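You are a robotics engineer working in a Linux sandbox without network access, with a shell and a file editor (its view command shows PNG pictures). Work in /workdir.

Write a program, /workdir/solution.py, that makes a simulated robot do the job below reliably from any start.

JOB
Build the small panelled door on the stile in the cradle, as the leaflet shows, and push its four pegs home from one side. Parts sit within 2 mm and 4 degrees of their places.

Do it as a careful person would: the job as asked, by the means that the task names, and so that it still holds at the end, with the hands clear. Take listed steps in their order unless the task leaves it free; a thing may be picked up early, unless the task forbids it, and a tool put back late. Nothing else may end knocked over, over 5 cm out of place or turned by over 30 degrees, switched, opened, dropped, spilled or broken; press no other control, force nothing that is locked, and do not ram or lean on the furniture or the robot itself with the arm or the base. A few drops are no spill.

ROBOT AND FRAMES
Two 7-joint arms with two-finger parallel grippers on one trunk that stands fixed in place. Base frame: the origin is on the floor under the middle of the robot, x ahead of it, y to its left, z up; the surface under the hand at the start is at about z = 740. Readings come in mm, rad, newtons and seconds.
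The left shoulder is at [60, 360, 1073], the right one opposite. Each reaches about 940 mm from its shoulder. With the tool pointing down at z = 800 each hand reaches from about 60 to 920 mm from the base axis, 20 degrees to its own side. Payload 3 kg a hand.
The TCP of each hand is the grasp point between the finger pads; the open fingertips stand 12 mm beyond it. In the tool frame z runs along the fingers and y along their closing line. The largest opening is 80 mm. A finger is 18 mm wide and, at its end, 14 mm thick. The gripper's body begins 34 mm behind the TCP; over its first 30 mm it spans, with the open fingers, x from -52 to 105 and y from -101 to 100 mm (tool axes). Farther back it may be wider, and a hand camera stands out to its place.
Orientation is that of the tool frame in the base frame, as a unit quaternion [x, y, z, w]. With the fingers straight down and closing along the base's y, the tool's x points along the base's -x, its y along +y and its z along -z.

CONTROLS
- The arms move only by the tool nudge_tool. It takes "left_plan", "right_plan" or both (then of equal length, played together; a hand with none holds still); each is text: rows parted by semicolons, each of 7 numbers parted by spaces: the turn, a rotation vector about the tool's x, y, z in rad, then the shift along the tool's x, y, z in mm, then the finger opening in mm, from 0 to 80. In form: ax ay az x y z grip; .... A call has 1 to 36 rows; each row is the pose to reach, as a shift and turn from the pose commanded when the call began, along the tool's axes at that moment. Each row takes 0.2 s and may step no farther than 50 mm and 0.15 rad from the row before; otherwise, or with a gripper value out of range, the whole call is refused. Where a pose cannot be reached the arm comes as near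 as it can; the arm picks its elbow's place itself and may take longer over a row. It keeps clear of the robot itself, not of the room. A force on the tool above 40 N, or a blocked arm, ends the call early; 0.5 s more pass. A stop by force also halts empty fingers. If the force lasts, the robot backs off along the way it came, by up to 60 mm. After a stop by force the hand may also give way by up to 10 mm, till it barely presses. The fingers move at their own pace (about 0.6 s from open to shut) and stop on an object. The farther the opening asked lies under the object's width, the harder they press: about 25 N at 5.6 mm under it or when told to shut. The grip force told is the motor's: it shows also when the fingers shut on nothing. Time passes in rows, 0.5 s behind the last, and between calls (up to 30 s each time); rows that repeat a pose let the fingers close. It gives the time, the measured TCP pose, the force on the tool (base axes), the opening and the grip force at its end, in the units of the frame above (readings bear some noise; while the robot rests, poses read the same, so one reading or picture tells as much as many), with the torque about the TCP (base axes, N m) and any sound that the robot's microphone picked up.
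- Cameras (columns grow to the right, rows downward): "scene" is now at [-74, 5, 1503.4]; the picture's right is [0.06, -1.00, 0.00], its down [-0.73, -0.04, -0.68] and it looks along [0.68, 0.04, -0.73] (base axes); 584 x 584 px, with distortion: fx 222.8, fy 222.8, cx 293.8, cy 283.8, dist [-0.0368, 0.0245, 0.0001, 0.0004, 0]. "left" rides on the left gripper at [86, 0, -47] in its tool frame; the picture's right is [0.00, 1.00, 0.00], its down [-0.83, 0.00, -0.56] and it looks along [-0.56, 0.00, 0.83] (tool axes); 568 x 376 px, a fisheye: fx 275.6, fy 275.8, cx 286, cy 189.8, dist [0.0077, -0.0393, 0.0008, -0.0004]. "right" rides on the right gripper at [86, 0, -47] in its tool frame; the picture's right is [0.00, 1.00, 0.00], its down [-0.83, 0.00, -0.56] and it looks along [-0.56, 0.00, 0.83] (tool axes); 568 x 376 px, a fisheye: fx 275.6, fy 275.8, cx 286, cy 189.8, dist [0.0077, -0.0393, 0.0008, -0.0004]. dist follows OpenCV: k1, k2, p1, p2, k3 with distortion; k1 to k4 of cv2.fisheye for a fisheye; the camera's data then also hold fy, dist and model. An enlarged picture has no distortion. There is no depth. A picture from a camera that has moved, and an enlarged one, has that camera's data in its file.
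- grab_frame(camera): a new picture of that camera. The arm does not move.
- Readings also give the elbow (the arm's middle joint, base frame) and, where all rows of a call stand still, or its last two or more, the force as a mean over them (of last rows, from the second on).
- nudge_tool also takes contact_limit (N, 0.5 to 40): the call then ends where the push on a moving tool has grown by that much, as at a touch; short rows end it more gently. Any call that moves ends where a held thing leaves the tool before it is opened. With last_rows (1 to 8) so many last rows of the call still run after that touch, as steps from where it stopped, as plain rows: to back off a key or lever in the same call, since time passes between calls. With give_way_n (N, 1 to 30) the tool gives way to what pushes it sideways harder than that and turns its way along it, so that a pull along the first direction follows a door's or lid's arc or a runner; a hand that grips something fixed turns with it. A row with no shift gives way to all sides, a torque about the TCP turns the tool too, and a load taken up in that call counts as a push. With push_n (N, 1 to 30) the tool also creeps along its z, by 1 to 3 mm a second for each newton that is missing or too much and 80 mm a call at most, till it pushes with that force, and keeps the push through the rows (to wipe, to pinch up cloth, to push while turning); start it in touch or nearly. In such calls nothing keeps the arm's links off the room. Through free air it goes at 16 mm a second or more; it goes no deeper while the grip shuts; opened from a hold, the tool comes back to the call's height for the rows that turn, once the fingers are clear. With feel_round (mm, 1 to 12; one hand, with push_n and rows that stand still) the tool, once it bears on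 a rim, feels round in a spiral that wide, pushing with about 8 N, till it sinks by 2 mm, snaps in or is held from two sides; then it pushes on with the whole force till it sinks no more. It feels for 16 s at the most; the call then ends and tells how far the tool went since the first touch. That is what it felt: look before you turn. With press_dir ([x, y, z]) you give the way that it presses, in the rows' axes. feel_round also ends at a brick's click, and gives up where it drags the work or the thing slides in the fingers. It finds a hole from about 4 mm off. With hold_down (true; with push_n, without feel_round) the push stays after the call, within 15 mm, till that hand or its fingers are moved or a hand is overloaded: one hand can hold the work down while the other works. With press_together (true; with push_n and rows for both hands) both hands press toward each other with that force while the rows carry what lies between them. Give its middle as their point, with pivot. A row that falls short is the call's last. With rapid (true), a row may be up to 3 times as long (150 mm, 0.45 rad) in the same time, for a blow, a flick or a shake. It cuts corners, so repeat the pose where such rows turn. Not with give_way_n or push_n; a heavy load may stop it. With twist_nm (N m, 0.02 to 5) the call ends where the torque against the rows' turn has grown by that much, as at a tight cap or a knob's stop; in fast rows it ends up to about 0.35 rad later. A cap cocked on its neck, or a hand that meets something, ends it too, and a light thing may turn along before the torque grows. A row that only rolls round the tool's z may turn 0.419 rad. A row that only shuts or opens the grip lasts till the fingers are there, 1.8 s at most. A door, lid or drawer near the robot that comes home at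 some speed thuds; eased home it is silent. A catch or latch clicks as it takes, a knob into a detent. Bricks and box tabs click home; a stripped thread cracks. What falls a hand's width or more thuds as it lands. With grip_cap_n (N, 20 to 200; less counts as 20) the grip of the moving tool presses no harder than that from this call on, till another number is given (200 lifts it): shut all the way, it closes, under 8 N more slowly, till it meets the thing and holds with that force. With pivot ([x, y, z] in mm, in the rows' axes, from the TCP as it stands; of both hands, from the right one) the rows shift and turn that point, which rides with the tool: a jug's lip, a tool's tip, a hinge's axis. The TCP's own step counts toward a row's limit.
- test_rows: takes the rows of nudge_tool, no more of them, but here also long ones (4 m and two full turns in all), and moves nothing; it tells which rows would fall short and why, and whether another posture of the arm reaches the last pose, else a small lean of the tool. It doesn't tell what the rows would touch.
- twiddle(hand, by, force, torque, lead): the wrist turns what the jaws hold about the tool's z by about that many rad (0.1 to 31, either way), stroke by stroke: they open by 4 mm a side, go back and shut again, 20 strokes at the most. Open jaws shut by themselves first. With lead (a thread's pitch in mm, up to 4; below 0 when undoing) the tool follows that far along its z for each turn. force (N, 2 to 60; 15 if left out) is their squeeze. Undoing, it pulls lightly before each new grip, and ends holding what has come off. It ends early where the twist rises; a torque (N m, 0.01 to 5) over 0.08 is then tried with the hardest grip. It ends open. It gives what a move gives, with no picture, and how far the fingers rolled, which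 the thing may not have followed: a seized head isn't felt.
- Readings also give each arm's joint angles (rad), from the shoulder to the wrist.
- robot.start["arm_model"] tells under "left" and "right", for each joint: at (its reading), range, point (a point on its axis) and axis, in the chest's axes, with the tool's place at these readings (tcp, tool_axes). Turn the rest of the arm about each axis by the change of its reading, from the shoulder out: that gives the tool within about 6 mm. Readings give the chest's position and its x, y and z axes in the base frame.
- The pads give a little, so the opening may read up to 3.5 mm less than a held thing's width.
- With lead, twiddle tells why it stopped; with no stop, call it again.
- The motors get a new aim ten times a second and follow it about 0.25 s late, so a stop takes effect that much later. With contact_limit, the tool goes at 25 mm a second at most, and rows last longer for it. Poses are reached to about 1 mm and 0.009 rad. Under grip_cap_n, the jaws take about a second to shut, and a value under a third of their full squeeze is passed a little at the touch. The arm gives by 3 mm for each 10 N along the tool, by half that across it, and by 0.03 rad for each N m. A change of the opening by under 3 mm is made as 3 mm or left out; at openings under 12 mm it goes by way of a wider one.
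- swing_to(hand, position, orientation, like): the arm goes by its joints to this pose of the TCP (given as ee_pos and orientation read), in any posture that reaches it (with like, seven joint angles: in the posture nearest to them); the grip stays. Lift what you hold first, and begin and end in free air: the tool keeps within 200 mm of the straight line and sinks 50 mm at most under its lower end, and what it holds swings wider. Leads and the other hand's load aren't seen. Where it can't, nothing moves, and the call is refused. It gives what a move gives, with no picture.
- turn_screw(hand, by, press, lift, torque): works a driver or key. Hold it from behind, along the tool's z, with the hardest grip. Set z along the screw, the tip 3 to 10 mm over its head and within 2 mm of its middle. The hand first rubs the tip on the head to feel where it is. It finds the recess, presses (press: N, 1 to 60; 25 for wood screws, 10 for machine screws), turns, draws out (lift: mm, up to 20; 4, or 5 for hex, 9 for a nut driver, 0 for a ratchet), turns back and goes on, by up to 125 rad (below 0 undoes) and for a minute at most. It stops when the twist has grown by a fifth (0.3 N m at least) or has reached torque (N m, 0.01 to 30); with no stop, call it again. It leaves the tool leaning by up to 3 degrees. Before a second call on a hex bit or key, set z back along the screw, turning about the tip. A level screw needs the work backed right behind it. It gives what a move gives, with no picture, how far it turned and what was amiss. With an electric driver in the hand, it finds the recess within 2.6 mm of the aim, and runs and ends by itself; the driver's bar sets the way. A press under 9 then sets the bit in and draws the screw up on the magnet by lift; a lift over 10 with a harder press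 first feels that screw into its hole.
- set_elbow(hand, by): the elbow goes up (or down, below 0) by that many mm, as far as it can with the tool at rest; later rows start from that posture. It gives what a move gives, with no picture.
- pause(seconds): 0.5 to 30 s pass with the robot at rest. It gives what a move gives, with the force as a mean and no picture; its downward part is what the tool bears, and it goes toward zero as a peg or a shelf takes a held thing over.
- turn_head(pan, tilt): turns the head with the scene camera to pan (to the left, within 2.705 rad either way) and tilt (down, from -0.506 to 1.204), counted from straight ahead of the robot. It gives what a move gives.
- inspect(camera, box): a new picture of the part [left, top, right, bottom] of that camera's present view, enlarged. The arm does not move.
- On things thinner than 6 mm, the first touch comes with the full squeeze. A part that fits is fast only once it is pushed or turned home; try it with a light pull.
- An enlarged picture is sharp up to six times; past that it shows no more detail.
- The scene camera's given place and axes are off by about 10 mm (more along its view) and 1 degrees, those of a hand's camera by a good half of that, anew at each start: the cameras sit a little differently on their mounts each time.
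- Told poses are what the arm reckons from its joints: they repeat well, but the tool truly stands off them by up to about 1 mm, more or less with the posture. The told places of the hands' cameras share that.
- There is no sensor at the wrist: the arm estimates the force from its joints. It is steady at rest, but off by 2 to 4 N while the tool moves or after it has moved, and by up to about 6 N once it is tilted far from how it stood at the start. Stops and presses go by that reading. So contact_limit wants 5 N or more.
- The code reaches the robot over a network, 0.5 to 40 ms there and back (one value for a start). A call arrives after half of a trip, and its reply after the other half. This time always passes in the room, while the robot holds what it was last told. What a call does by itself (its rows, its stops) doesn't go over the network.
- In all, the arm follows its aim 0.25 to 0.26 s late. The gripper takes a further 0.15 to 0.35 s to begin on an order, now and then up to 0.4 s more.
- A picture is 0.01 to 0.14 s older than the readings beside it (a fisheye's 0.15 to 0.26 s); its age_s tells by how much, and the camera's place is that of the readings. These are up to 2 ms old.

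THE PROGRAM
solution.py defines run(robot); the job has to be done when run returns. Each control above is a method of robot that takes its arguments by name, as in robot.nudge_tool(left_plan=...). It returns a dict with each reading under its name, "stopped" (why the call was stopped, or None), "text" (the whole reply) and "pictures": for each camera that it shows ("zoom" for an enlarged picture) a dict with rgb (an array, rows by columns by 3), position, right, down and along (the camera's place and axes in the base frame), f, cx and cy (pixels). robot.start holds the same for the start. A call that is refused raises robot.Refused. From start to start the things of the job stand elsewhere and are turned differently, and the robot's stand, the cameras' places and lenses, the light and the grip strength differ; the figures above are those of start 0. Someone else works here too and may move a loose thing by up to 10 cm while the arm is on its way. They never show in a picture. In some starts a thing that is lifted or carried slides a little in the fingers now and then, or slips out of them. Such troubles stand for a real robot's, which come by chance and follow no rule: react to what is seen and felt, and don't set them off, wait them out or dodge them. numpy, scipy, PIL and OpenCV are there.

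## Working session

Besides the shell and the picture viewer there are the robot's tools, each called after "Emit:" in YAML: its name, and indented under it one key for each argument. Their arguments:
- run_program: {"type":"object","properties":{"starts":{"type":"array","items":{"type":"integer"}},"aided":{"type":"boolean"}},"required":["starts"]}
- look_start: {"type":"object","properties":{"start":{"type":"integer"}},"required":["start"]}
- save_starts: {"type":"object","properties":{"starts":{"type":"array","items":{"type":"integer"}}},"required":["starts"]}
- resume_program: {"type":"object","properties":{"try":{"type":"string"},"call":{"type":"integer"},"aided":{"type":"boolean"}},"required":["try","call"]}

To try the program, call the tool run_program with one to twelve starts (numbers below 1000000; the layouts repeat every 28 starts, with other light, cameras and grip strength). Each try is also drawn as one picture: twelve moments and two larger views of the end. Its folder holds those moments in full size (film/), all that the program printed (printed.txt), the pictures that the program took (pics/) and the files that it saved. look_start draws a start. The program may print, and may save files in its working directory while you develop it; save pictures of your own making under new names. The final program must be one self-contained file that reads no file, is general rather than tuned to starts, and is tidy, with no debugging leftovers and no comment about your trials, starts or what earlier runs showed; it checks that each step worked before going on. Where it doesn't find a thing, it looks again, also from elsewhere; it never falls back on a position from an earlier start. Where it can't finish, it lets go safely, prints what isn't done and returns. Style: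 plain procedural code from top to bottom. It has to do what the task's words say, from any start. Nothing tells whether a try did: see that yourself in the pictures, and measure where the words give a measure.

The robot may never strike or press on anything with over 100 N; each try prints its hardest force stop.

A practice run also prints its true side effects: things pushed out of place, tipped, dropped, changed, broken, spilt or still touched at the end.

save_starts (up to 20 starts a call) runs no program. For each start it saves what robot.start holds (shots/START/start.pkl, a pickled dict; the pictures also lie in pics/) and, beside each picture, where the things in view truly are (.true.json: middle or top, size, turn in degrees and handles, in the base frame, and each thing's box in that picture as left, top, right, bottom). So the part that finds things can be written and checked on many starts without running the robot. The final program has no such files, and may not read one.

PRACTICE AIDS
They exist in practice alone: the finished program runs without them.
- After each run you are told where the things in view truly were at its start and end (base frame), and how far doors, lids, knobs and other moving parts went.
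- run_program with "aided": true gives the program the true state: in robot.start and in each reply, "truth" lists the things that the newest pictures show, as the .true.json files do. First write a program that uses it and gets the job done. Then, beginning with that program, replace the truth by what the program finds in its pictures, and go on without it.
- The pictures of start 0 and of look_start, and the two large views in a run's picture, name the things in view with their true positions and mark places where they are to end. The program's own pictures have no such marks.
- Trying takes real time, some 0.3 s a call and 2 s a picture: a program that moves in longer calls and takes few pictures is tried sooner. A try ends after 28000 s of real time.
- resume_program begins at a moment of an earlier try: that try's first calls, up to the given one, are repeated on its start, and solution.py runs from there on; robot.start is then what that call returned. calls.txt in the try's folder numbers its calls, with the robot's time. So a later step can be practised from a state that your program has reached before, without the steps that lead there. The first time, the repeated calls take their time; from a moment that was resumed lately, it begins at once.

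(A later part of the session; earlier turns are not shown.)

```bash
cd /workdir && cat src/60_planning.py
```

```text
# ---------------------------------------------------------------- choosing grips and postures

PLAY = 10           # the jaws open this much wider than the part
STAND_OFF = 70      # the hand looks at a part from this far before it takes it
HAND_OVER = 4       # what passing a part to the other hand costs against other choices


def face_grips(shape, axis, middle, half, spots, price=0):
    """Tool poses on a part, with widths and costs, that close along an axis on a block with the pads at the spots."""
    axes = np.roll(np.eye(3), 1 - axis, axis=1)
    turns = (frame(axes) @ spin(Y, np.arange(0, 360, 15))[:, None] @ np.array(HALF_TURNS[::2])).reshape(-1, 4, 4)
    tools = (frame(p=spots)[:, None] @ turns @ shift(z=-3)).reshape(-1, 4, 4)
    on_face = (abs(carry(tools, PADS) - middle) <= half).all(2).mean(1)
    palm = box_gap(put_balls(tools, PALM), (frame(p=-shape['boxes'][:, 0]), shape['boxes'][:, 1]))
    cost = price + 1.5 * (1 - on_face) + (norm(tools[:, :3, 3], axis=1) / 70) ** 2 + np.maximum(0, 8 - palm) / 12
    good = (on_face >= .55) & (palm > 3)
    return dict(tool=tools[good], width=np.full(good.sum(), 2. * half[axis]), cost=cost[good])


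def grips_of(kind):
    shape = SHAPES[kind]
    middle, half = shape['boxes'][0]
    if kind == 'peg':
        slanted = [spin(X, roll) @ shift(-14.5) @ spin(Y, 90 + tilt) @ spin(Z, 180) @ shift(z=-3)
                   for roll, tilt in grid((0, -11, 11, -22, 22), (30, 35, 60))]
        by_the_tips = [shift(-8.5 - 5 * (a >= 0), 0, 12 * np.cos(a) + 9 * abs(np.sin(a)) - 3.7) @ frame(turn(Y, np.pi - a)) @ S
                       for a in np.radians(np.arange(-45, 46, 15)) for S in HALF_TURNS[::2]]
        tools = np.array(slanted + by_the_tips)
        sets = [dict(tool=tools, width=np.full(len(tools), 13.), cost=1 + abs(tools[:, 2, 1]) + (tools[:, 2, 3] > 6) * (4 + 2 * tools[:, 2, 2]))]
    elif kind == 'panel':
        sets = [face_grips(shape, 0, middle, (7, 28.5, 38), grid([0], (-22, -8, 0, 8, 22), (-34, -29, 29, 34)))]
    elif kind == 'stile':
        along = (-70, -25, 0, 25, 70)
        sets = [face_grips(shape, 0, middle, half, grid([0], along, (-8, 0, 8))),
                face_grips(shape, 2, middle, half, grid((-4, 4), along, [0]))]
    else:
        along = (-40, -20, 0, 20, 40)
        sets = [face_grips(shape, 1, middle, half, grid((-6, -2, 2, 6), [0], along)),
                face_grips(shape, 0, middle, half, grid([0], (-10, 0, 10), along))]
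        for z in (-68, 68):
            sets += [face_grips(shape, 0, (0, 0, z), (3.9, 13, 14), [(0, 0, z)], 1),
                     face_grips(shape, 1, (0, 0, z), (12, 13, 14), grid((-3, 3), [0], [z]), 2)]
    return {key: np.concatenate([grips[key] for grips in sets]) for key in sets[0]}


GRIPS = {kind: grips_of(kind) for kind in SYMMETRIES}


def swept_hand(width):
    """Balls that cover a hand as it comes up to a part of this width, shuts, opens and leaves."""
    spheres = hand_balls(width + PLAY)
    fingers = spheres[len(PALM):]
    return np.r_[spheres, hand_balls(width)[len(PALM):], fingers - [0, 0, 15, 0], fingers - [0, 0, 30, 0], spheres - [0, 0, 45, 0]]


def crowding(hand, tools, widths, boxes, stroke, margin=2.2):
    """A cost for each tool pose and its straight stroke: infinite out of reach or where the hand would touch something."""
    cost = np.zeros(len(tools))
    shifts = frame(p=np.linspace(0, 1, 2 + int(norm(stroke) / 45))[:, None] * stroke)
    for T in shifts[[0, -1]]:
        local = rotate(flip(tools[:, :3, :3]), arms[hand]['points'][0] - carry(T, tools[:, :3, 3])) + [0, 0, 207]
        cost[(np.hypot(norm(local[:, :2], axis=1) - 88, local[:, 2]) > 716) | (local[:, 2] > 520)] = np.inf
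    for width in set(widths):
        for k, T in enumerate(shifts):
            live = np.flatnonzero(np.isfinite(cost) & (widths == width))
            if len(live):
                spheres = put_balls(T @ tools[live], hand_balls(width) if k else swept_hand(width))
                gaps = np.array([box_gap(part, boxes) for part in np.split(spheres, [len(PALM)], 1)])
                cost[live] = np.maximum(cost[live], np.where(gaps < margin, np.inf, np.maximum(0, 1.33 - gaps / [[6], [3.6]])).sum(0))
    return cost


def boxes_near(point, skip):
    to_box, half = obstacles(skip)
    near = norm(np.maximum(abs(carry(to_box, [point])[:, 0]) - half, 0), axis=1) < 330
    return to_box[near], half[near]


def reaches_into(name, other, lifts=(0,)):
    """How deep a part reaches into the bulk of another, at most, when it is lifted by these heights."""
    skin = carry(pose_of(name), shape_of(name)['skin'])
    return depth_inside(np.concatenate([skin + z * Z for z in lifts]), obstacles(set(things) - {other}))


def wedge_of(name):
    """If the part is one of two rails that stick together: the one with its tenon in the other's groove, and that other."""
    rails = [rail for rail in loose() if 'rail' in rail and not things[rail].get('lost')]
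    pairs = [pair for pair in itertools.permutations(rails, 2) if name in pair]
    return next((pair for pair in pairs if reaches_into(*pair) > 4.5 or any(things[rail].get('rides') == pair for rail in pair)), ())


def lever_of(wedge):
    """The direction in which the first of two wedged rails stands out from the second."""
    A, B = (pose_of(name) for name in wedge)
    return A[:3, 2] * np.sign(A[:3, 2] @ (A - B)[:3, 3])


def hinge_of(wedge):
    """The frame about whose x two wedged rails turn. Its y points from the groove to the rail that sticks in it."""
    A, B = (pose_of(name) for name in wedge)
    side = np.sign(carry(inv(B), A[:3, 3])[1])
    tip = carry(inv(B), A[:3, 3] - 70 * lever_of(wedge))
    return B @ shift(0, 16 * side, tip[2]) @ spin(Z, 90 - 90 * side)


def ways_in(name, goals):
    """The goals, each with every turn of the part that leaves it looking the same."""
    return [dict(goal, pose=goal['pose'] @ S, turn=S) for goal in goals for S in SYMMETRIES[things[name]['kind']]]


def placing_costs(name, hand, grips, goals, margin=2.2):
    """For each goal and grip, how hard it is to put the part there, before the arm's posture is known.

    With a peg the hand leans to its own side, so that the other hand can look between its pads and the door."""
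    costs = np.zeros((len(goals), len(grips['width'])))
    for k, goal in enumerate(goals):
        tools, boxes = goal['pose'] @ grips['tool'], boxes_near(goal['pose'][:3, 3], [name])
        costs[k] = goal['cost'] + crowding(hand, tools, grips['width'], boxes, -goal['way'] * (goal['depth'] + 35), margin)
        if things[name]['kind'] == 'peg':
            costs[k] += np.maximum(0, tools[:, 1, 2] * SIDE[hand] - tools[:, 2, 2] / 2)
    return costs


def held_costs(name, goals, margin):
    """The same for the grip in which a part is held now."""
    grip = dict(tool=inv(things[name]['grip'])[None], width=np.array([things[name]['width']]))
    return placing_costs(name, things[name]['hand'], grip, goals, margin)[:, 0]


def plan_placing(name, hand, tool, goals, costs):
    """The cheapest goal for a part held at tool: cost, goal and the posture in which to arrive before it."""
    best, other = (np.inf, None, None), arm_balls(OTHER[hand], resting_posture(OTHER[hand]))
    for k in np.argsort(costs):
        if costs[k] + .1 < best[0]:
            goal, T = goals[k], goals[k]['pose'] @ tool
            poses = [frame(p=-goal['way'] * back) @ T for back in np.linspace(goal['depth'] + 35, 0, 2 + goal['depth'] // 60)]
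            cost, posture = best_posture(hand, poses + [T @ shift(z=-45)], obstacles([name]), other)
            best = min(best, (costs[k] + cost, goal, posture), key=lambda b: b[0])
    return best


def cheapest_grip(name, hand, costs, goals, plan_taking, ceiling=np.inf):
    """Weighs grips by what plan_taking(index) asks for them and by what is still to do with the part afterwards."""
    grips = GRIPS[things[name]['kind']]
    for tool in things[name].get('failed', ()):
        costs = costs + 2 * (abs(grips['tool'] - tool) / [.4, .4, .4, 12] < 1).all((1, 2))
    if wedge_of(name):
        outer = grips['tool'][:, 2, 3] * np.sign(pose_of(name)[:3, 2] @ lever_of(wedge_of(name)))
        costs = costs + (68 - outer) / 7 + 8 * abs(grips['tool'][:, 0, 1]) + 2 * (name == wedge_of(name)[0])
    live = np.flatnonzero(np.isfinite(costs))
    placing = placing_costs(name, hand, {key: rows[live] for key, rows in grips.items()}, goals)
    passing = np.inf if things[name]['kind'] == 'peg' else HAND_OVER
    passing = passing + np.maximum(0, 1 - norm(grips['tool'][live, :3, 3], axis=1) / 40)
    least = costs[live] + np.minimum(placing.min(0, initial=np.inf), passing)
    best, found = (ceiling, None), 0
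    for k in np.argsort(least):
        if least[k] + .3 < best[0] and found < 25:
            onward = min(plan_placing(name, hand, grips['tool'][live[k]], goals, placing[:, k])[0], passing[k])
            if costs[live[k]] + onward < best[0]:
                cost, plan = plan_taking(live[k])
                found += np.isfinite(cost)
                if costs[live[k]] + onward + cost < best[0]:
                    best = costs[live[k]] + onward + cost, dict(plan, hand=hand, width=grips['width'][live[k]],
                                                                tool=grips['tool'][live[k]])
    return best


def in_block(name):
    return things[name]['kind'] == 'peg' and reaches_into(name, 'jig') > 6


def way_out(name):
    """How a part leaves its place: a peg in the peg block along its axis, all else upwards."""
    return -35 * pose_of(name)[:3, 0] if in_block(name) else 60 * Z


def plan_pick(name, goals, without=()):
    """The cost and plan of the best way to pick a part up. At the edge of its reach the hand takes it askew, and it settles in the jaws."""
    if things[name]['kind'] == 'peg':
        set_pose(name, pose_of(name) @ frame(turn(X, -np.arctan2(*pose_of(name)[2, 1:3]))))
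    grips, T, stroke = GRIPS[things[name]['kind']], pose_of(name), way_out(name)
    boxes, best = boxes_near(T[:3, 3], [name, *without]), (np.inf, None)
    for size in (0, 6, 9, 12, 15, 18) if things[name]['kind'] != 'peg' else [0]:
        for hand, skew in itertools.product(HANDS, {size, -size}):
            tools = T @ grips['tool'] @ shift(z=3) @ spin(X, skew) @ shift(z=-3)
            costs = grips['cost'] + size / 6 + crowding(hand, tools, grips['width'] + size / 3, boxes, stroke)
            other = arm_balls(OTHER[hand], resting_posture(OTHER[hand]))

            def plan_taking(k):
                poses = [tools[k] @ shift(z=-STAND_OFF), tools[k], frame(p=stroke) @ tools[k]]
                cost, posture = best_posture(hand, poses, obstacles(), other)
                return cost, dict(posture=posture, skew=skew)
            best = min(best, cheapest_grip(name, hand, costs, goals, plan_taking, best[0]), key=lambda b: b[0])
        if best[0] < size / 6 + 3 + HAND_OVER:
            break
    return best


def plan_hand_over(name, goals):
    """The best grip for the other hand, and postures in which the two hands meet over the bench.

    Two wedged rails are offered so that their weight folds them together."""
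    thing, grips = things[name], GRIPS[things[name]['kind']]
    giver, taker, held = thing['hand'], OTHER[thing['hand']], inv(thing['grip'])
    rotations = Rotation.random(3000, random_state=0).as_matrix()
    boxes, giver_hand = obstacles(held_by(giver)), put_balls(held, swept_hand(thing['width']))
    for other in set(held_by(giver)) - {name}:
        skin = carry(held @ things[other]['grip'], shape_of(other)['skin'])
        giver_hand = np.r_[giver_hand, np.c_[skin, np.full(len(skin), -8)]]
    middle = carry(pose_of('jig'), (-190, 0, 190)) * [1, .3, 1]
    upright = rotations[:, 2] @ (inv(pose_of(name)) @ hinge_of(thing['rides']))[:3, 1] if thing.get('rides') else 0

    def plan_taking(k):
        tool, best = grips['tool'][k], (np.inf, None)
        gap = ball_gap(put_balls(tool, swept_hand(grips['width'][k])), giver_hand)
        if gap < 10:
            return best
        natural = sum(rotations @ T[:3, 2] @ (.5, -.7 * SIDE[hand], -.5) for hand, T in ((giver, held), (taker, tool)))
        for T in frame(rotations[np.argsort(-natural - upright)[:12]], middle):
            if box_gap(put_balls(T, np.r_[giver_hand, put_balls(tool, swept_hand(40))]), boxes) > 30:
                cost, offer = best_posture(giver, [T @ held, T @ held @ shift(z=-STAND_OFF)], boxes)
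                if cost < best[0]:
                    more, posture = best_posture(taker, [T @ tool @ shift(z=-STAND_OFF), T @ tool], boxes, arm_balls(giver, offer))
                    best = min(best, (cost + more, dict(offer=offer, posture=posture, skew=0)), key=lambda b: b[0])
        return best[0] + max(0, 25 - gap) / 15, best[1]
    apart_enough = norm(grips['tool'][:, :3, 3] - held[:3, 3], axis=1) > 30
    return cheapest_grip(name, taker, np.where(apart_enough, grips['cost'], np.inf), goals, plan_taking)[1]


def plan_touch(name, base, rolls, stroke):
    """The hand, posture and tool pose in which shut fingertips come along the z of base to its origin, for a stroke from there."""
    way, boxes, best = base[:3, 2], boxes_near(base[:3, 3], [name]), (np.inf, None)
    changes = grid(rolls, (0, 15, -15, 30, -30, 45, -45))
    tools = base @ spin(Z, changes[:, 0]) @ spin(Y, changes[:, 1]) @ frame(p=np.sign(changes[:, 1:]) * 8 * X - 12 * Z)
    rides_up = tools[:, :3, 2] @ (stroke - way * (way @ stroke)) > .3 * norm(stroke)
    unfit = rides_up | (box_gap(put_balls(tools, PALM), obstacles(set(things) - {name})) < 3)
    for hand in HANDS:
        crowded = [crowding(hand, tools, np.full(len(tools), -PLAY / 2), boxes, leg) for leg in (-way * 40, stroke)]
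        costs = np.where(unfit, np.inf, abs(changes[:, 1]) / 20 + np.maximum(*crowded))
        for k in np.argsort(costs)[:40]:
            if costs[k] < best[0]:
                poses = [frame(p=leg) @ tools[k] for leg in (-way * 45, way * 8, stroke + way * 8)]
                cost, posture = best_posture(hand, poses, obstacles(), arm_balls(OTHER[hand], resting_posture(OTHER[hand])))
                best = min(best, (costs[k] + cost, dict(hand=hand, posture=posture, tool=tools[k], way=way, stroke=stroke)), key=lambda b: b[0])
    return best[1]


def plan_shove(name, goals):
    """The shortest level push from behind that takes a lying part to where it can be gripped, or None."""
    T, (middle, half), boxes = pose_of(name), shape_of(name)['boxes'][0], obstacles([name])
    skin, up = carry(T, shape_of(name)['skin']), abs(T[2, :3]).argmax()
    rolls = range(0, 360, 30 if things[name]['kind'] == 'peg' else 90)
    for distance, axis, sign in itertools.product(range(25, 170, 20), {0, 1, 2} - {up}, (-1, 1)):
        way = unit(sign * T[:3, axis] * [1, 1, 0])
        spot = carry(T, middle) - sign * T[:3, axis] * (half[axis] + 19) + (half[up] - 5.5) * Z
        free = depth_inside(np.concatenate([skin + way * mm for mm in range(5, distance + 15, 5)]), boxes) < 4
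        plan = free and plan_touch(name, frame(np.c_[np.cross(Z, way), way, -Z], spot), rolls, way * (distance + 12))
        set_pose(name, frame(p=way * distance) @ T)
        helps = plan and plan_pick(name, ways_in(name, goals))[1]
        set_pose(name, T)
        if helps:
            return plan


def viewpoint(hand, points, azimuth, elevation, distance, later=(), along=None):
    """A posture from which the hand's camera sees the points, as nearly as can be from the given side.

    later are poses that the other hand will take: it must keep off them all, and see past the first.
    along is a line that the view should not stray far from."""
    target, boxes, best = np.mean(points, 0), obstacles(held_by(hand)), (np.inf, None)
    other = [arm_balls(OTHER[hand], q) for q in [None] + [q for T in later for q in nearest_posture(OTHER[hand], T)]]
    hiding, screens = np.concatenate(other[:2]), {name: pose_of(name) for name in standing() if later}
    keep_off = np.concatenate([arm_balls(OTHER[hand], load=True)] + other[1:])
    changes = grid(np.arange(-60, 61, 15), (0, -12, 12, 24) + (-24,) * (along is not None), (0, -30, 30), (8, -6, 20))
    costs = abs(changes - [0, 0, 0, 8]) @ (1 / 40, 1 / 30, 1 / 100, 1 / 50)
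    aiming = frame(np.array([[0, 0, 1], [1, 0, 0], [0, 1, 0.]]))
    for cost, (aside, up, roll, dip) in zip(np.sort(costs), changes[np.argsort(costs)]):
        C = frame(p=target) @ spin(Z, azimuth + aside) @ spin(Y, elevation + up) @ aiming @ shift(z=-distance)
        cost += 0 if along is None else 8 * max(0, .65 - abs(C[:3, 2] @ along))
        if cost + .1 < best[0]:
            T = C @ spin(X, -dip) @ spin(Z, roll) @ inv(CAMERA)
            spheres = put_balls(T, hand_balls(80))
            if box_gap(spheres, boxes) > 25 and ball_gap(spheres, keep_off) > 25:
                cost += 4 * (1 - in_sight(points, C[:3, 3], hiding, screens).mean())
                strained, posture = best_posture(hand, [T], boxes, keep_off)
                best = min(best, (cost + strained, posture), key=lambda b: b[0])
    return best[1]
```

```bash
cd /workdir && cat src/70_handling.py src/80_job.py
```

```text
# ---------------------------------------------------------------- handling a part

def check_hold(name):
    """Raises a setback if the jaws have lost the part."""
    hand = things[name]['hand']
    for held in held_by(hand):
        things[held]['width'] = arms[hand]['gap']
        if arms[hand]['gap'] < 2.5:
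            let_go(held, lost=True)
    if not held_by(hand):
        raise Setback('the %s slipped out of the jaws' % name)


def release(robot, hand):
    """Opens the jaws a little and backs out."""
    for name in held_by(hand):
        let_go(name)
    set_jaws(robot, hand, max(arms[hand]['gap'] + PLAY + 1, 13))
    glide(robot, hand, arms[hand]['aim'] @ shift(z=-45), 8)


def lift_askew(robot, hand, normal, stroke):
    """Draws a part that is pinched askew out of its slot: leaning against the pinch, so that it does not wedge."""
    aim = arms[hand]['aim']
    lean = frame(p=3 * np.sign(normal @ aim[:3, 2]) * normal) @ aim
    glide(robot, hand, lean)
    glide(robot, hand, frame(p=stroke) @ lean, 15)
    glide(robot, hand, frame(p=stroke * 1.1) @ lean, grip_cap_n=200)


def check_neighbours(view, name):
    """Raises a setback if the view shows that another loose part has left its place."""
    for other in set(loose()) & set(standing()) - {name}:
        votes = support([view], other)
        if len(votes) > 150 and votes.mean() < .3:
            things[other]['lost'] = refit([view], other, None, 4, 4) < SEEN
            raise Setback('the %s has moved' % other)


def close_in(robot, name, plan):
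    """Looks at the part from close by and shuts the jaws on it, where it lies or in the other hand."""
    hand, thing, giver = plan['hand'], things[name], things[name].get('hand')
    set_jaws(robot, hand, plan['width'] + PLAY + abs(plan['skew']) / 3)
    travel(robot, hand, plan['posture'])
    expected = pose_of(name)
    view = look(robot, hand, None, corners_of(name))
    if giver:
        check_hold(name)
    if refit([view], name, slides(name) if giver else None, 2.5 if giver else 2) < SEEN + .15 * bool(thing.get('rides')):
        thing['lost'] = not giver
        if thing.get('rides'):
            things[carried()]['awkward'] = True
        raise Setback('the %s is not where it was' % name)
    if max(apart(expected, pose_of(name))) > 6:
        raise Setback('the %s has moved' % name)
    if not giver:
        check_neighbours(view, name)
    target = as_told(hand, pose_of(name) @ plan['tool'] @ shift(z=3) @ spin(X, plan['skew']) @ shift(z=-3))
    glide(robot, hand, target @ shift(z=-45), grip_cap_n=20 if plan['skew'] else 200)
    if not glide(robot, hand, target, 4, contact_limit=10):
        glide(robot, hand, target @ shift(z=-STAND_OFF))
        thing['failed'] = thing.get('failed', []) + [plan['tool']]
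        raise Setback('the hand met something on its way to the %s' % name)
    set_jaws(robot, hand, 0)
    if not -4.5 < arms[hand]['gap'] - plan['width'] < 2 + abs(plan['skew']) / 3:
        release(robot, hand)
        thing['failed'] = thing.get('failed', []) + [plan['tool']]
        raise Setback('the jaws did not close on the %s' % name)
    thing.update(pose=pose_of(name), hand=hand, grip=inv(plan['tool']), rides=False, failed=[])


def lift(robot, name, plan):
    """Takes a part from where it lies. What is wedged in it rides along."""
    hand, stroke, wedge = plan['hand'], way_out(name), wedge_of(name)
    rest(robot, OTHER[hand])
    close_in(robot, name, plan)
    tool = things[name]['pose'] @ plan['tool']
    for rider in set(wedge) - {name}:
        things[rider].update(grip=inv(tool) @ pose_of(rider), hand=hand, rides=wedge)
    if plan['skew']:
        lift_askew(robot, hand, tool[:3, 1], stroke)
    else:
        glide(robot, hand, frame(p=stroke) @ arms[hand]['aim'], 5)
    study_grip(robot, name)
    between_pads = depth_inside(carry(tool_of(hand), PADS)[:, None], obstacles(set(things) - {name})) > 0
    if between_pads.mean() < .3 and things[name]['kind'] != 'peg':
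        push(robot, hand, -Z, norm(stroke), 8)
        release(robot, hand)
        raise Setback('the %s slid down to the fingertips' % name)
    if wedge:
        raise Setback('the %s sticks to another rail' % name)


def lever_apart(robot, name, wedge):
    """With each of two wedged rails in a hand: folds them together till a shoulder levers the tenon out."""
    hand, host = things[name]['hand'], wedge[wedge[0] == name]
    arm, lever = arms[hand], lever_of(wedge)
    own, other = (pose_of(rail)[:3, 2] * np.sign(pose_of(rail)[:3, 2] @ lever) for rail in (name, host))
    axis, hinge = unit(np.cross(own, other)), frame(p=hinge_of(wedge)[:3, 3])
    folded = hinge @ spin(axis, max(0, np.degrees(np.arccos(own @ other)) - 31)) @ inv(hinge) @ arm['aim']
    glide(robot, hand, folded, 2)
    way, shoulder = unit((arms[OTHER[hand]]['pose'] - folded)[:3, 3]), frame(p=14 * (own + other)) @ hinge
    for _ in range(4):
        peak = 0
        for step in range(1, 30):
            glide(robot, hand, frame(p=way * 2 * step) @ shoulder @ spin(axis, min(2 * step, 16)) @ inv(shoulder) @ folded, 1.5)
            peak = max(peak, norm(arm['force']))
            if peak > 36 or norm(arm['force']) < peak - 6:
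                break
        glide(robot, hand, folded, 3)
        free = push(robot, hand, -way, 35, 12)
        if free:
            break
    slipped = [rail for rail in wedge if arms[things[rail]['hand']]['gap'] < 2.5]
    if slipped or not free:
        rider = (slipped or [name])[0]
        keeper = OTHER[things[rider]['hand']]
        release(robot, OTHER[keeper])
        things[rider].update(grip=inv(tool_of(keeper)) @ pose_of(rider), hand=keeper, rides=wedge)
        raise Setback('the rails would not come apart')


def hand_over(robot, name, goals):
    """The free hand takes a part from the other one, or takes it off the rail that it sticks to."""
    giver, taker, wedge = things[name]['hand'], OTHER[things[name]['hand']], things[name].get('rides')
    plan = not held_by(taker) and plan_hand_over(name, goals)
    if not plan:
        things[carried()]['awkward'] = True
        raise Setback('there is no way to pass on the %s' % name)
    rest(robot, taker)
    travel(robot, giver, plan['offer'])
    if wedge and study_grip(robot, carried()) > 10:
        raise Setback('the rails have turned in the jaws')
    close_in(robot, name, plan)
    if wedge:
        lever_apart(robot, name, wedge)
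    else:
        release(robot, giver)
    rest(robot, giver)
    study_grip(robot, name)


def study_grip(robot, name):
    """Measures how the part sits in the hand, and tells how far it has slid. A rail also shows its groove and hole well from here."""
    hand, before, kind = (things[name][key] for key in ('hand', 'grip', 'kind'))
    view = look(robot, hand, None, corners_of(name))
    check_hold(name)
    seen, after = refit([view], name, slides(name)) > SEEN, things[name]['grip']
    for rider in set(held_by(hand)) - {name}:
        things[rider]['grip'] = after @ inv(before) @ things[rider]['grip']
    if seen and 'rail' in name:
        weigh_rails([view], [name])
    if things[name]['kind'] != kind:
        raise Setback('the %s is of the other kind' % name)
    return largest_gap(name, before, after)


def pick_up(robot, names, goals):
    """Picks up the part that is easiest to bring to one of the goals; tells whether there was one."""
    plans = {name: plan_pick(name, ways_in(name, goals)) for name in names}
    name = min(plans, key=lambda name: plans[name][0], default=None)
    if name and plans[name][1]:
        lift(robot, name, plans[name][1])
    return bool(carried())


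def bring(robot, name, goals):
    """Passes a held part on until a hand can carry it before one of the goals. Returns that goal."""
    thing, goals = things[name], ways_in(name, goals)
    for _ in range(4):
        hand = thing['hand']
        _, goal, posture = plan_placing(name, hand, inv(thing['grip']), goals, held_costs(name, goals, .8))
        if goal:
            rest(robot, OTHER[hand])
            travel(robot, hand, posture)
            thing['grip'] = thing['grip'] @ inv(goal['turn'])
            return dict(goal, pose=goal['pose'] @ inv(goal['turn']))
        hand_over(robot, name, goals)
    thing['awkward'] = True
    raise Setback('there is no way to bring the %s to its place' % name)


def put_fingertips(robot, name, plan):
    """Brings shut fingertips to just before their spot at a part. Returns the pose to be told for that spot."""
    hand, before = plan['hand'], pose_of(name)
    rest(robot, OTHER[hand])
    set_jaws(robot, hand, 0)
    travel(robot, hand, plan['posture'])
    view = look(robot, hand, None, corners_of(name))
    if things[name].get('joint'):
        settle([view])
    elif refit([view], name, None, 1, 1) < SEEN:
        things[name]['lost'] = True
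        raise Setback('the %s is not where it was' % name)
    touch = as_told(hand, frame(p=(pose_of(name) - before)[:3, 3] * [1, 1, 0]) @ plan['tool'])
    glide(robot, hand, frame(p=-plan['way'] * 6) @ touch, 8, contact_limit=15)
    return touch


def shove(robot, name, plan):
    """Pushes a lying part along with the side of the shut fingertips."""
    hand, stroke, before = plan['hand'], plan['stroke'], pose_of(name)
    glide(robot, hand, put_fingertips(robot, name, plan), 1.5, contact_limit=8)
    push(robot, hand, unit(stroke), norm(stroke), 8)
    glide(robot, hand, frame(p=45 * Z - 5 * unit(stroke)) @ arms[hand]['aim'], 8)
    view = look(robot, hand, None, corners_of(name) + stroke)
    things[name]['lost'] = refit([view], name, skids(name, stroke)) < SEEN
    if largest_gap(name, before, pose_of(name)) < 4:
        raise Setback('the %s was not seen to slide' % name)


def free_spots(name):
    """Places on the bench before the board, clear of the other parts, the nearest first."""
    spots = carry(pose_of('jig'), grid([-265], np.arange(-360, 361, 90), [0]))
    room = -depth_inside(spots[:, None], obstacles([name, 'jig']))
    return spots[np.argsort(norm(spots - pose_of(name)[:3, 3], axis=1) + 10 * np.maximum(0, 170 - room))][:3]


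def resting_places(name):
    """Goals at which a part lies flat on the bench."""
    sides = (0, 180) if things[name]['kind'] == 'peg' else (-90, 90)
    lying = [spin(Z, yaw) @ spin(Y, side) for yaw, side in grid(np.arange(0, 180, 30), sides)]
    height = carry(lying[0], shape_of(name)['corners'])[:, 2].max()
    return [dict(pose=frame(p=spot + height * Z) @ T, way=-Z, depth=20, cost=k / 2) for k, spot in enumerate(free_spots(name)) for T in lying]


def put_aside(robot, name):
    """Lays a part down in the open."""
    goals = resting_places(name)
    if things[name].get('rides'):
        hand_over(robot, name, ways_in(name, goals))
    if not carried() and not pick_up(robot, [name], goals):
        raise Setback('there is no grip on the %s' % name)
    goal, hand = bring(robot, name, goals), things[name]['hand']
    view = look(robot, hand, None, corners_of(name))
    check_hold(name)
    refit([view], name, slides(name))
    glide(robot, hand, as_told(hand, shift(z=5) @ goal['pose'] @ inv(things[name]['grip'])), 8, contact_limit=15)
    push(robot, hand, -Z, 8, 8)
    release(robot, hand)
    things[name]['lost'] = refit([look(robot, hand, None, corners_of(name))], name, None, 3, 3) < SEEN


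def set_down(robot, hand):
    """Lowers what a hand holds onto the bench however it hangs in the jaws, and lets go."""
    names = held_by(hand)
    T = frame(p=free_spots(names[0])[0]) @ DOWN
    corners = np.concatenate([carry(things[name]['grip'], shape_of(name)['corners']) for name in names] + [[12 * Z]])
    rest(robot, OTHER[hand])
    cost, posture = best_posture(hand, [shift(z=corners[:, 2].max() + 40) @ T], obstacles(names))
    if np.isfinite(cost):
        travel(robot, hand, posture)
    push(robot, hand, -Z, carry(tool_of(hand), corners)[:, 2].min() - BENCH + 10, 10)
    for name in names:
        let_go(name, lost=True)
    release(robot, hand)


# ---------------------------------------------------------------- the job

RAILS = {'rail %d' % k: 'rail' for k in (1, 2, 3)}
PROUD = {'panel': 2, 'stile': 1.1, 'peg': 1.1}      # a part that stands farther out of its seat is pressed home
EARLY = ('right end rail', 'lower left peg', 'lower right peg')     # these leave more room for the rest
SHORT = {'panel': (0, 8, 16, 24), 'peg': (0, 3, 6, 10)}     # how early the jaws may let go where they have no room


def lying_on(name):
    """The loose parts that are in the way of lifting this one."""
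    group = wedge_of(name) or [name]
    return [other for other in loose() if other not in group
            and any(reaches_into(low, other, range(8, 60, 8)) > 0 and pose_of(other)[2, 3] > pose_of(low)[2, 3] for low in group)]


def clear_way(robot, kind, goals):
    """Puts aside a loose part that lies on one of this kind or hems it in, or else pushes that one into the open."""
    for name in loose(kind):
        for other in lying_on(name):
            return put_aside(robot, (lying_on(other) or [other])[0])
        others = [other for other in loose() if other != name and things[other]['kind'] not in ('panel', 'peg')]
        for other in others:
            if plan_pick(name, ways_in(name, goals), [other])[1]:
                return put_aside(robot, other)
        aside = resting_places(name) if kind == 'peg' else []
        if aside and plan_pick(name, ways_in(name, aside))[1]:
            put_aside(robot, name)
            raise Setback('the %s had to be laid down for a new grip' % name)
        plan = plan_shove(name, goals + aside[:12])
        if plan:
            return shove(robot, name, plan)
        for other in others:
            if reaches_into(name, other) > -50 and plan_pick(other, ways_in(other, resting_places(other)))[1]:
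                put_aside(robot, other)
                raise Setback('the %s had to make room' % other)
    things[loose(kind)[0]]['lost'] = not in_block(loose(kind)[0])
    raise Setback('there is no grip on the %s' % kind)


def fit_next(robot, kind):
    """Fits one loose part of this kind, or first clears the way for it."""
    goals = [goal_for(joint, short) for joint in JOINTS for short in SHORT.get(kind, [0])
             if JOINTS[joint][0] == kind and joint not in fitted() and entered(goal_for(joint, short), 2)]
    due = [goal for goal in goals if goal['joint'] in EARLY] or goals
    later = [dict(goal, cost=goal['cost'] + 3) for goal in goals if 'upper' in goal['joint'] and due is not goals]
    free = [part for name in loose(kind) if not lying_on(name) for part in wedge_of(name) or [name]]
    if carried() and carried() not in loose(kind):
        put_aside(robot, carried())
    elif carried() or pick_up(robot, free, due) or (later and pick_up(robot, free, later)):
        insert(robot, carried(), bring(robot, carried(), due + later))
    else:
        clear_way(robot, kind, due)


def find_lost(robot, name):
    """Looks for a part in the joint at which it was last known, then round that place."""
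    last = pose_of(name)
    for joint in JOINTS:
        if JOINTS[joint][0] == things[name]['kind'] and joint not in fitted():
            missing, aside, _ = misfit(name, joint)
            if aside < 6 and missing < JOINTS[joint][4] + 15:
                hand = 'right' if 'right' in joint else 'left'
                face_door(robot, hand, carry(seat_of(joint), shape_of(name)['corners']))
                try:
                    return measure_joint(robot, name, joint, [hand], min(missing, JOINTS[joint][4] / 3))
                except Setback:
                    set_pose(name, last)
    thing = things.pop(name)
    try:
        find_parts(robot, {name: RAILS.get(name, thing['kind'])}, last[:3, 3] * [1, 1, 0] + (BENCH + 30) * Z)
    finally:
        things.setdefault(name, thing)


def next_step(robot):
    """Does what is due next; tells whether there was anything left to do."""
    busy = [hand for hand in HANDS if held_by(hand)]
    for hand in busy:
        set_jaws(robot, hand, 0)
        check_hold(held_by(hand)[0])
    riders = [name for name in things if things[name].get('rides')]
    lost = [name for name in things if things[name].get('lost')]
    proud = [name for name in fitted().values()
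             if things[name]['proud'] > PROUD.get(things[name]['kind'], 1.5) and things[name].get('pressed', 0) < 3]
    kinds = [kind for kind, *_ in JOINTS.values() if loose(kind)]
    if not set(RAILS) <= set(things):
        things.clear()
        views = find_jig(robot)
        find_parts(robot, RAILS, carry(pose_of('jig'), (-10, 330, 20)), views)
    elif busy and (things[carried()].pop('awkward', False) or len(busy) > 1):
        set_down(robot, things[carried()]['hand'])
    elif riders:
        put_aside(robot, riders[0])
    elif lost and not busy:
        find_lost(robot, lost[0])
    elif proud and not busy:
        things[proud[0]]['pressed'] = things[proud[0]].get('pressed', 0) + 1
        press_home(robot, proud[0])
    elif kinds:
        fit_next(robot, kinds[0])
    elif not all(things[name]['inspected'] for name in fitted().values()):
        inspect_door(robot)
    else:
        return False
    return True


def leave(robot):
    """Sets down what is still held and takes both hands clear."""
    for hand in HANDS * 3:
        try:
            if held_by(hand):
                set_down(robot, hand)
            rest(robot, hand)
        except Setback as setback:
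            print(setback)


def run(robot):
    set_up_arms(robot.start)
    setbacks = []
    while len(setbacks) < 30 and max(map(setbacks.count, setbacks), default=0) < 4:
        try:
            if not next_step(robot):
                break
        except Setback as setback:
            print(setback)
            setbacks.append(str(setback))
    leave(robot)
    undone = [joint for joint in JOINTS if joint not in fitted() or not things[fitted()[joint]]['seated']]
    print('not in place: ' + ', '.join(undone) if undone else 'the door is built and pegged')
```

```bash
cd /workdir && cat dev/t23.py; cat src/20_shapes.py src/25_door.py
```

```text
exec(open('/workdir/dev/off.py').read())
import re
for run in sorted(glob.glob('/workdir/runs/051*'))[1:8]:
  for f in sorted(glob.glob(run+'/state_*.pkl'),key=lambda f:int(f.split('_')[-1][:-4]))[1:]:
    things.clear(); t,a=pickle.load(open(f,'rb')); things.update(t); arms.update(a)
    kinds = [kind for kind, *_ in JOINTS.values() if loose(kind)]
    if not kinds or kinds[0] in('peg','panel') or carried() or any(x.get('lost') for x in things.values()): continue
    kind=kinds[0]
    goals = [goal_for(joint, 0) for joint in JOINTS if JOINTS[joint][0] == kind and joint not in fitted()]
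    goals = [goal for goal in goals if goal['joint'] in EARLY] or goals
    ps={n:plan_pick(n,ways_in(n,goals)) for n in loose(kind) if not lying_on(n)}
    if not ps: continue
    n=min(ps,key=lambda n:ps[n][0]); plan=ps[n][1]
    if not plan: continue
    h=plan['hand']; T=shift(z=60)@pose_of(n)@plan['tool']; q=nearest_posture(h,T,plan['posture'])[0]
    arms[h].update(joints=q,pose=T,error=np.eye(4),gap=plan['width']); o=OTHER[h]; arms[o].update(joints=resting_posture(o),pose=forward(o,resting_posture(o))[0])
    things[n].update(hand=h,grip=inv(plan['tool']),width=plan['width'])
    share=(depth_inside(carry(tool_of(h), PADS)[:, None], obstacles(set(things) - {n})) > 0).mean()
    G=ways_in(n,goals); _,goal,post=plan_placing(n,h,plan['tool'],G,held_costs(n,G,.8))
    out=[]
    for loads in ((),[n]) if goal else ():
        t0=time.time(); v=route(h,post,loads)
        if not v: out.append('none'); continue
        Q=np.concatenate([np.linspace(a,b,int(abs(b-a).max()/.03)+2) for a,b in zip([q]+v,v)]); P=(forward(h,Q)[0]@things[n]['grip'])[:,:3,3]
        out.append('vias %d len %3d far %3d x %3.0f..%3.0f zmax %4.0f %.1fs'%(len(v),len(Q),(P[:,0]>780).sum(),P[:,0].min(),P[:,0].max(),P[:,2].max(),time.time()-t0))
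    print(run[-7:],n,plan['tool'][:3,3].round(),share,' | '.join(out))
# ---------------------------------------------------------------- shapes of the parts and the jig

def block(x, y, z, narrow=None):
    """Corners of a block; narrow = (axis, insets) draws in its second face along that axis."""
    corners = grid(x, y, z).reshape(2, 2, 2, 3)
    if narrow:
        face = np.moveaxis(corners, narrow[0], 0)[1]
        face -= np.sign(face - face.mean((0, 1))) * narrow[1]
    return corners


def ring(centre, radius, count=12):
    """A circle round the x axis, as segments."""
    a = np.arange(count + 1) * 2 * np.pi / count
    p = np.array(centre) + radius / np.cos(np.pi / count) * np.c_[0 * a, np.cos(a), np.sin(a)]
    return list(zip(p, p[1:]))


def sample_lines(lines, step):
    points, ways = [np.zeros((0, 3))], [np.zeros((0, 3))]
    for a, b in np.array(lines, float):
        n = max(1, int(norm(b - a) / step))
        points.append(a + (b - a) * (np.arange(n)[:, None] + .5) / n)
        ways.append(np.tile(unit(b - a), (n, 1)))
    return np.concatenate(points), np.concatenate(ways)


def block_edges(blocks):
    return [e for c in blocks for axis in range(3) for e in np.moveaxis(c, axis, 2).reshape(4, 2, 3)]


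def as_boxes(blocks):
    """Middles and half sizes."""
    return np.array([[c.mean((0, 1, 2)), np.ptp(c.reshape(8, 3), axis=0) / 2] for c in blocks])


def make_shape(blocks, bulk, step, lines=(), own_edges=True):
    """blocks hide what is behind them and give the edges to look for; bulk is what can collide."""
    planes = []
    for c in blocks:
        for face in itertools.chain(*(np.moveaxis(c, axis, 0) for axis in range(3))):
            n = unit(np.cross(face[1, 1] - face[0, 0], face[1, 0] - face[0, 1]))
            n *= np.sign(n @ (face.mean((0, 1)) - c.mean((0, 1, 2))))
            planes.append(np.r_[n, n @ face[0, 0]])
    planes = np.array(planes)
    points, ways = sample_lines(block_edges(blocks) if own_edges else [], step)
    u = unit(np.cross(ways, [.31, .53, .79]))
    filled = np.zeros(len(points))
    for a in np.arange(72) * np.pi / 36:
        near = points + .1 * (u * np.cos(a) + np.cross(ways, u) * np.sin(a))
        outside = (near @ planes[:, :3].T - planes[:, 3]).reshape(len(near), len(blocks), 6).max(2)
        filled += (outside.min(1) < 1e-6) / 72
    crease = (abs(filled - .5) > .025) & (filled < .97)
    more_points, more_ways = sample_lines(lines, step)
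    points = np.r_[points[crease], more_points]
    return dict(planes=planes.astype(np.float32), points=points, ways=np.r_[ways[crease], more_ways],
                normals=np.zeros_like(points), boxes=as_boxes(bulk), skin=sample_lines(block_edges(bulk), 6)[0],
                corners=np.reshape(bulk, (-1, 3)), radius=norm(blocks, axis=-1).max())


def rail_shape(core, drilled=False):
    """x through the faces, z along the rail. core is the span of y that the grooves leave."""
    blocks = [block((-3.5, 3.5), core, (-52, 52))]
    holes = []
    for k in (-1, 1):
        blocks += [block((3.5 * k, 11 * k), (-20, 20), (-52, 52)), block((-3.9, 3.9), (-13, 13), (52 * k, 77.8 * k)),
                   block((-3.9, 3.9), (-13, 13), (77.8 * k, 81 * k), (2, (2.1, 2.1, 0)))]
        if drilled:
            holes += ring((-3.9, 0, 67 * k), 4.35) + ring((3.9, 0, 67 * k), 4.35)
    bulk = [block((-11, 11), (-20, 20), (-52, 52)), block((-4, 4), (-13, 13), (-81, 81))]
    return make_shape(blocks, bulk, 2.2, holes)


def stile_shape():
    """x through the faces, y along the stile, groove and mortises towards +z."""
    cuts = (-150, -139.4, -112.8, -13.3, 13.3, 112.8, 139.4, 150)
    blocks = [block((-11, 11), y, (-20, 20)) for y in (cuts[:2], cuts[-2:])]
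    for i in range(1, 6):
        half, floor = (4.25, -10) if i % 2 else (3.45, 13)
        blocks += [block(x, cuts[i:i + 2], (-20, 20)) for x in ((-11, -half), (half, 11))]
        blocks.append(block((-half, half), cuts[i:i + 2], (-20, floor)))
    holes = [line for centre in grid((-11, 11), (-126.1, 126.1), [5.1]) for line in ring(centre, 4.35)]
    return make_shape(blocks, [block((-11, 11), (-150, 150), (-20, 20))], 3, holes)


def panel_shape():
    blocks = [block((-3, 3), (-48.9, 48.9), (-55.4, 55.4))]
    for k in (-1, 1):
        blocks += [block((3 * k, 7 * k), (-39.7, 39.7), (-49.2, 49.2), (0, (0, 11.2, 11.2))),
                   block((-3, 3), (-48.9, 48.9), (55.4 * k, 58.5 * k), (2, (1.8, 1.8, 0)))]
    bulk = [block((-3, 3), (-49, 49), (-58, 58)), block((-7, 7), (-30, 30), (-40, 40))]
    return make_shape(blocks, bulk, 3)


def peg_shape():
    """x towards the tip, from the shoulder under the head. Its sides show as outlines only."""
    blocks = [carry(spin(X, a), block(x, (-.9 * r, .9 * r), (-.37 * r, .37 * r)))
              for x, r in (((-13.4, 0), 6.5), ((0, 19.5), 3.9)) for a in (0, 45, 90, 135)]
    rims = ring((-14, 0, 0), 5.6, 20) + ring((0, 0, 0), 6.5, 20) + ring((21, 0, 0), 2.6, 12)
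    bulk = [block((-14, 21), (-3.5, 3.5), (-3.5, 3.5)), block((-14, 0), (-5.5, 5.5), (-5.5, 5.5))]
    shape = make_shape(blocks, bulk, 3, rims, own_edges=False)
    side, ways = sample_lines([((-13, 6.5, 0), (0, 6.5, 0)), ((0, 3.9, 0), (18, 3.9, 0))], 1)
    for T in spin(X, np.arange(0, 360, 12)):
        for key, rows in (('points', carry(T, side)), ('ways', ways), ('normals', np.tile(T[:3, 1], (len(side), 1)))):
            shape[key] = np.r_[shape[key], rows]
    return shape


def jig_shape():
    """The board with cradle, socket block, peg block and panel racks; z = 0 on the bench."""
    bulk = [block((-170, 170), (-430, 430), (0, 12)), block((-69.8, -44), (-375, -215), (12, 64))]
    for k in (-1, 1):
        bulk += [block((11.4 * k, 27 * k), (-95, 95), (12, 63)), block((-14, 14), (150.6 * k, 164 * k), (12, 52))]
        bulk += [block((x - 14, x + 14), (41 * k - 290, 58 * k - 290), (12, 52)) for x in (30, 105)]
    sockets = [block(x, (200, 400), (12, 44)) for x in ((-78, -64.5), (-55.5, -42))]
    sockets += [block((-64.5, -55.5), y, (12, 44)) for y in ((200, 216.3), (243.7, 286.3), (313.7, 356.3), (383.7, 400))]
    room = [block((-78, -42), (200, 400), (12, 44)), block((-12, 12), (-150, 150), (12, 36)),
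            block((-600, 500), (-900, 900), (-80, 0)), block((-200, 400), (-1200, -640), (0, 330)),
            block((-150, 400), (620, 1000), (0, 130))]
    room += [block((195 + .6 * z, 500), (0, 460), (z, z + 45)) for z in range(0, 270, 45)]
    return make_shape(bulk + sockets, bulk + room, 5)


SHAPES = {'rail': rail_shape((-20, 20)), 'middle rail': rail_shape((-13, 13)), 'end rail': rail_shape((-20, 13), True),
          'stile': stile_shape(), 'panel': panel_shape(), 'peg': peg_shape(), 'jig': jig_shape()}
HALF_TURNS = [np.eye(4), spin(Y, 180), spin(Z, 180), spin(X, 180)]
SYMMETRIES = {'middle rail': HALF_TURNS, 'end rail': HALF_TURNS[:2], 'stile': HALF_TURNS[::2],
              'panel': HALF_TURNS, 'peg': list(spin(X, np.arange(0, 360, 15)))}


def tool_of(hand):
    """Where the tool truly stands: the pose told, put right by what its camera last saw."""
    return arms[hand]['pose'] @ arms[hand]['error']


def pose_of(name):
    thing = things[name]
    return tool_of(thing['hand']) @ thing['grip'] if thing.get('hand') else thing['pose']


def set_pose(name, T):
    thing = things[name]
    thing.update(dict(grip=inv(tool_of(thing['hand'])) @ T) if thing.get('hand') else dict(pose=T))


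def shape_of(name):
    return SHAPES[things[name]['kind']]


def held_by(hand):
    return [name for name, thing in things.items() if thing.get('hand') == hand]


def carried():
    """The part that is between the jaws of a hand, if there is one."""
    return next((name for name, thing in things.items() if thing.get('hand') and not thing.get('rides')), None)


def let_go(name, lost=False):
    things[name].update(pose=pose_of(name), hand=None, rides=False, lost=lost)


def standing():
    """The things that are in no hand, and whose place is known."""
    return [name for name, thing in things.items() if not thing.get('hand') and not thing.get('lost')]


def loose(kind=None):
    """The parts that are still to be fitted."""
    return [name for name, thing in things.items()
            if name not in ('jig', 'stile') and not thing.get('joint') and kind in (None, thing['kind'])]


def fitted():
    """The name of the part in each joint that is filled."""
    return {thing['joint']: name for name, thing in things.items() if thing.get('joint')}


# ---------------------------------------------------------------- the door

UPSIDE_DOWN = spin(Y, 180)
# joint -> kind of part, the stile it is measured from, its seat there, the way in and how deep it goes
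JOINTS = {'middle rail': ('middle rail', 'stile', shift(z=72), -Z, 29),
          'left end rail': ('end rail', 'stile', shift(0, 126.1, 72) @ spin(Z, 180), -Z, 29),
          'right end rail': ('end rail', 'stile', shift(0, -126.1, 72), -Z, 29),
          'left panel': ('panel', 'stile', shift(0, 63, 71.5), -Z, 140),
          'right panel': ('panel', 'stile', shift(0, -63, 71.5), -Z, 140),
          'top stile': ('stile', 'stile', shift(z=144) @ UPSIDE_DOWN, -Z, 29),
          'lower left peg': ('peg', 'stile', shift(-11, 126.1, 5.1), X, 21),
          'lower right peg': ('peg', 'stile', shift(-11, -126.1, 5.1), X, 21),
          'upper left peg': ('peg', 'top stile', UPSIDE_DOWN @ shift(-11, 126.1, -5.1), X, 21),
          'upper right peg': ('peg', 'top stile', UPSIDE_DOWN @ shift(-11, -126.1, -5.1), X, 21)}


def seat_of(joint):
    return pose_of(JOINTS[joint][1]) @ JOINTS[joint][2]


def way_into(joint):
    return pose_of('stile')[:3, :3] @ JOINTS[joint][3]


def goal_for(joint, short=0):
    """Where a part has to go, or a little short of it. Panels and the top stile follow the lean of the rails."""
    kind, depth, way, T = JOINTS[joint][0], JOINTS[joint][4], way_into(joint), seat_of(joint)
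    if kind in ('panel', 'stile'):
        leans = [carry(pose_of(name), 75 * Z) - carry(seat_of(rail), 75 * Z) for rail, name in fitted().items()
                 if 'rail' in rail and (kind == 'stile' or apart(seat_of(rail), T)[0] < 100)]
        T = frame(p=np.mean(leans, 0) * [1, 1, 0]) @ T
    return dict(joint=joint, pose=frame(p=-way * short) @ T, way=way, depth=depth - short, short=short, cost=short / 12 + .5 * (short > 0))


def entered(goal, missing):
    """Whether a part that is so far from its goal must be in the joint. The door's top leans away from a peg that misses."""
    return goal['depth'] - missing > (14 if 'upper' in goal['joint'] else 5)


def misfit(name, joint):
    """How far a part still has to go into its joint, how far it is off sideways, and by how many degrees."""
    T, seat, way = pose_of(name), seat_of(joint), way_into(joint)
    offset = seat[:3, 3] - T[:3, 3]
    if things[name]['kind'] == 'peg':
        return offset @ way, norm(np.cross(offset, way)), np.degrees(np.arccos(min(1, T[:3, 0] @ way)))
    return offset @ way, norm(np.cross(offset, way)), apart(T, seat)[1]
```

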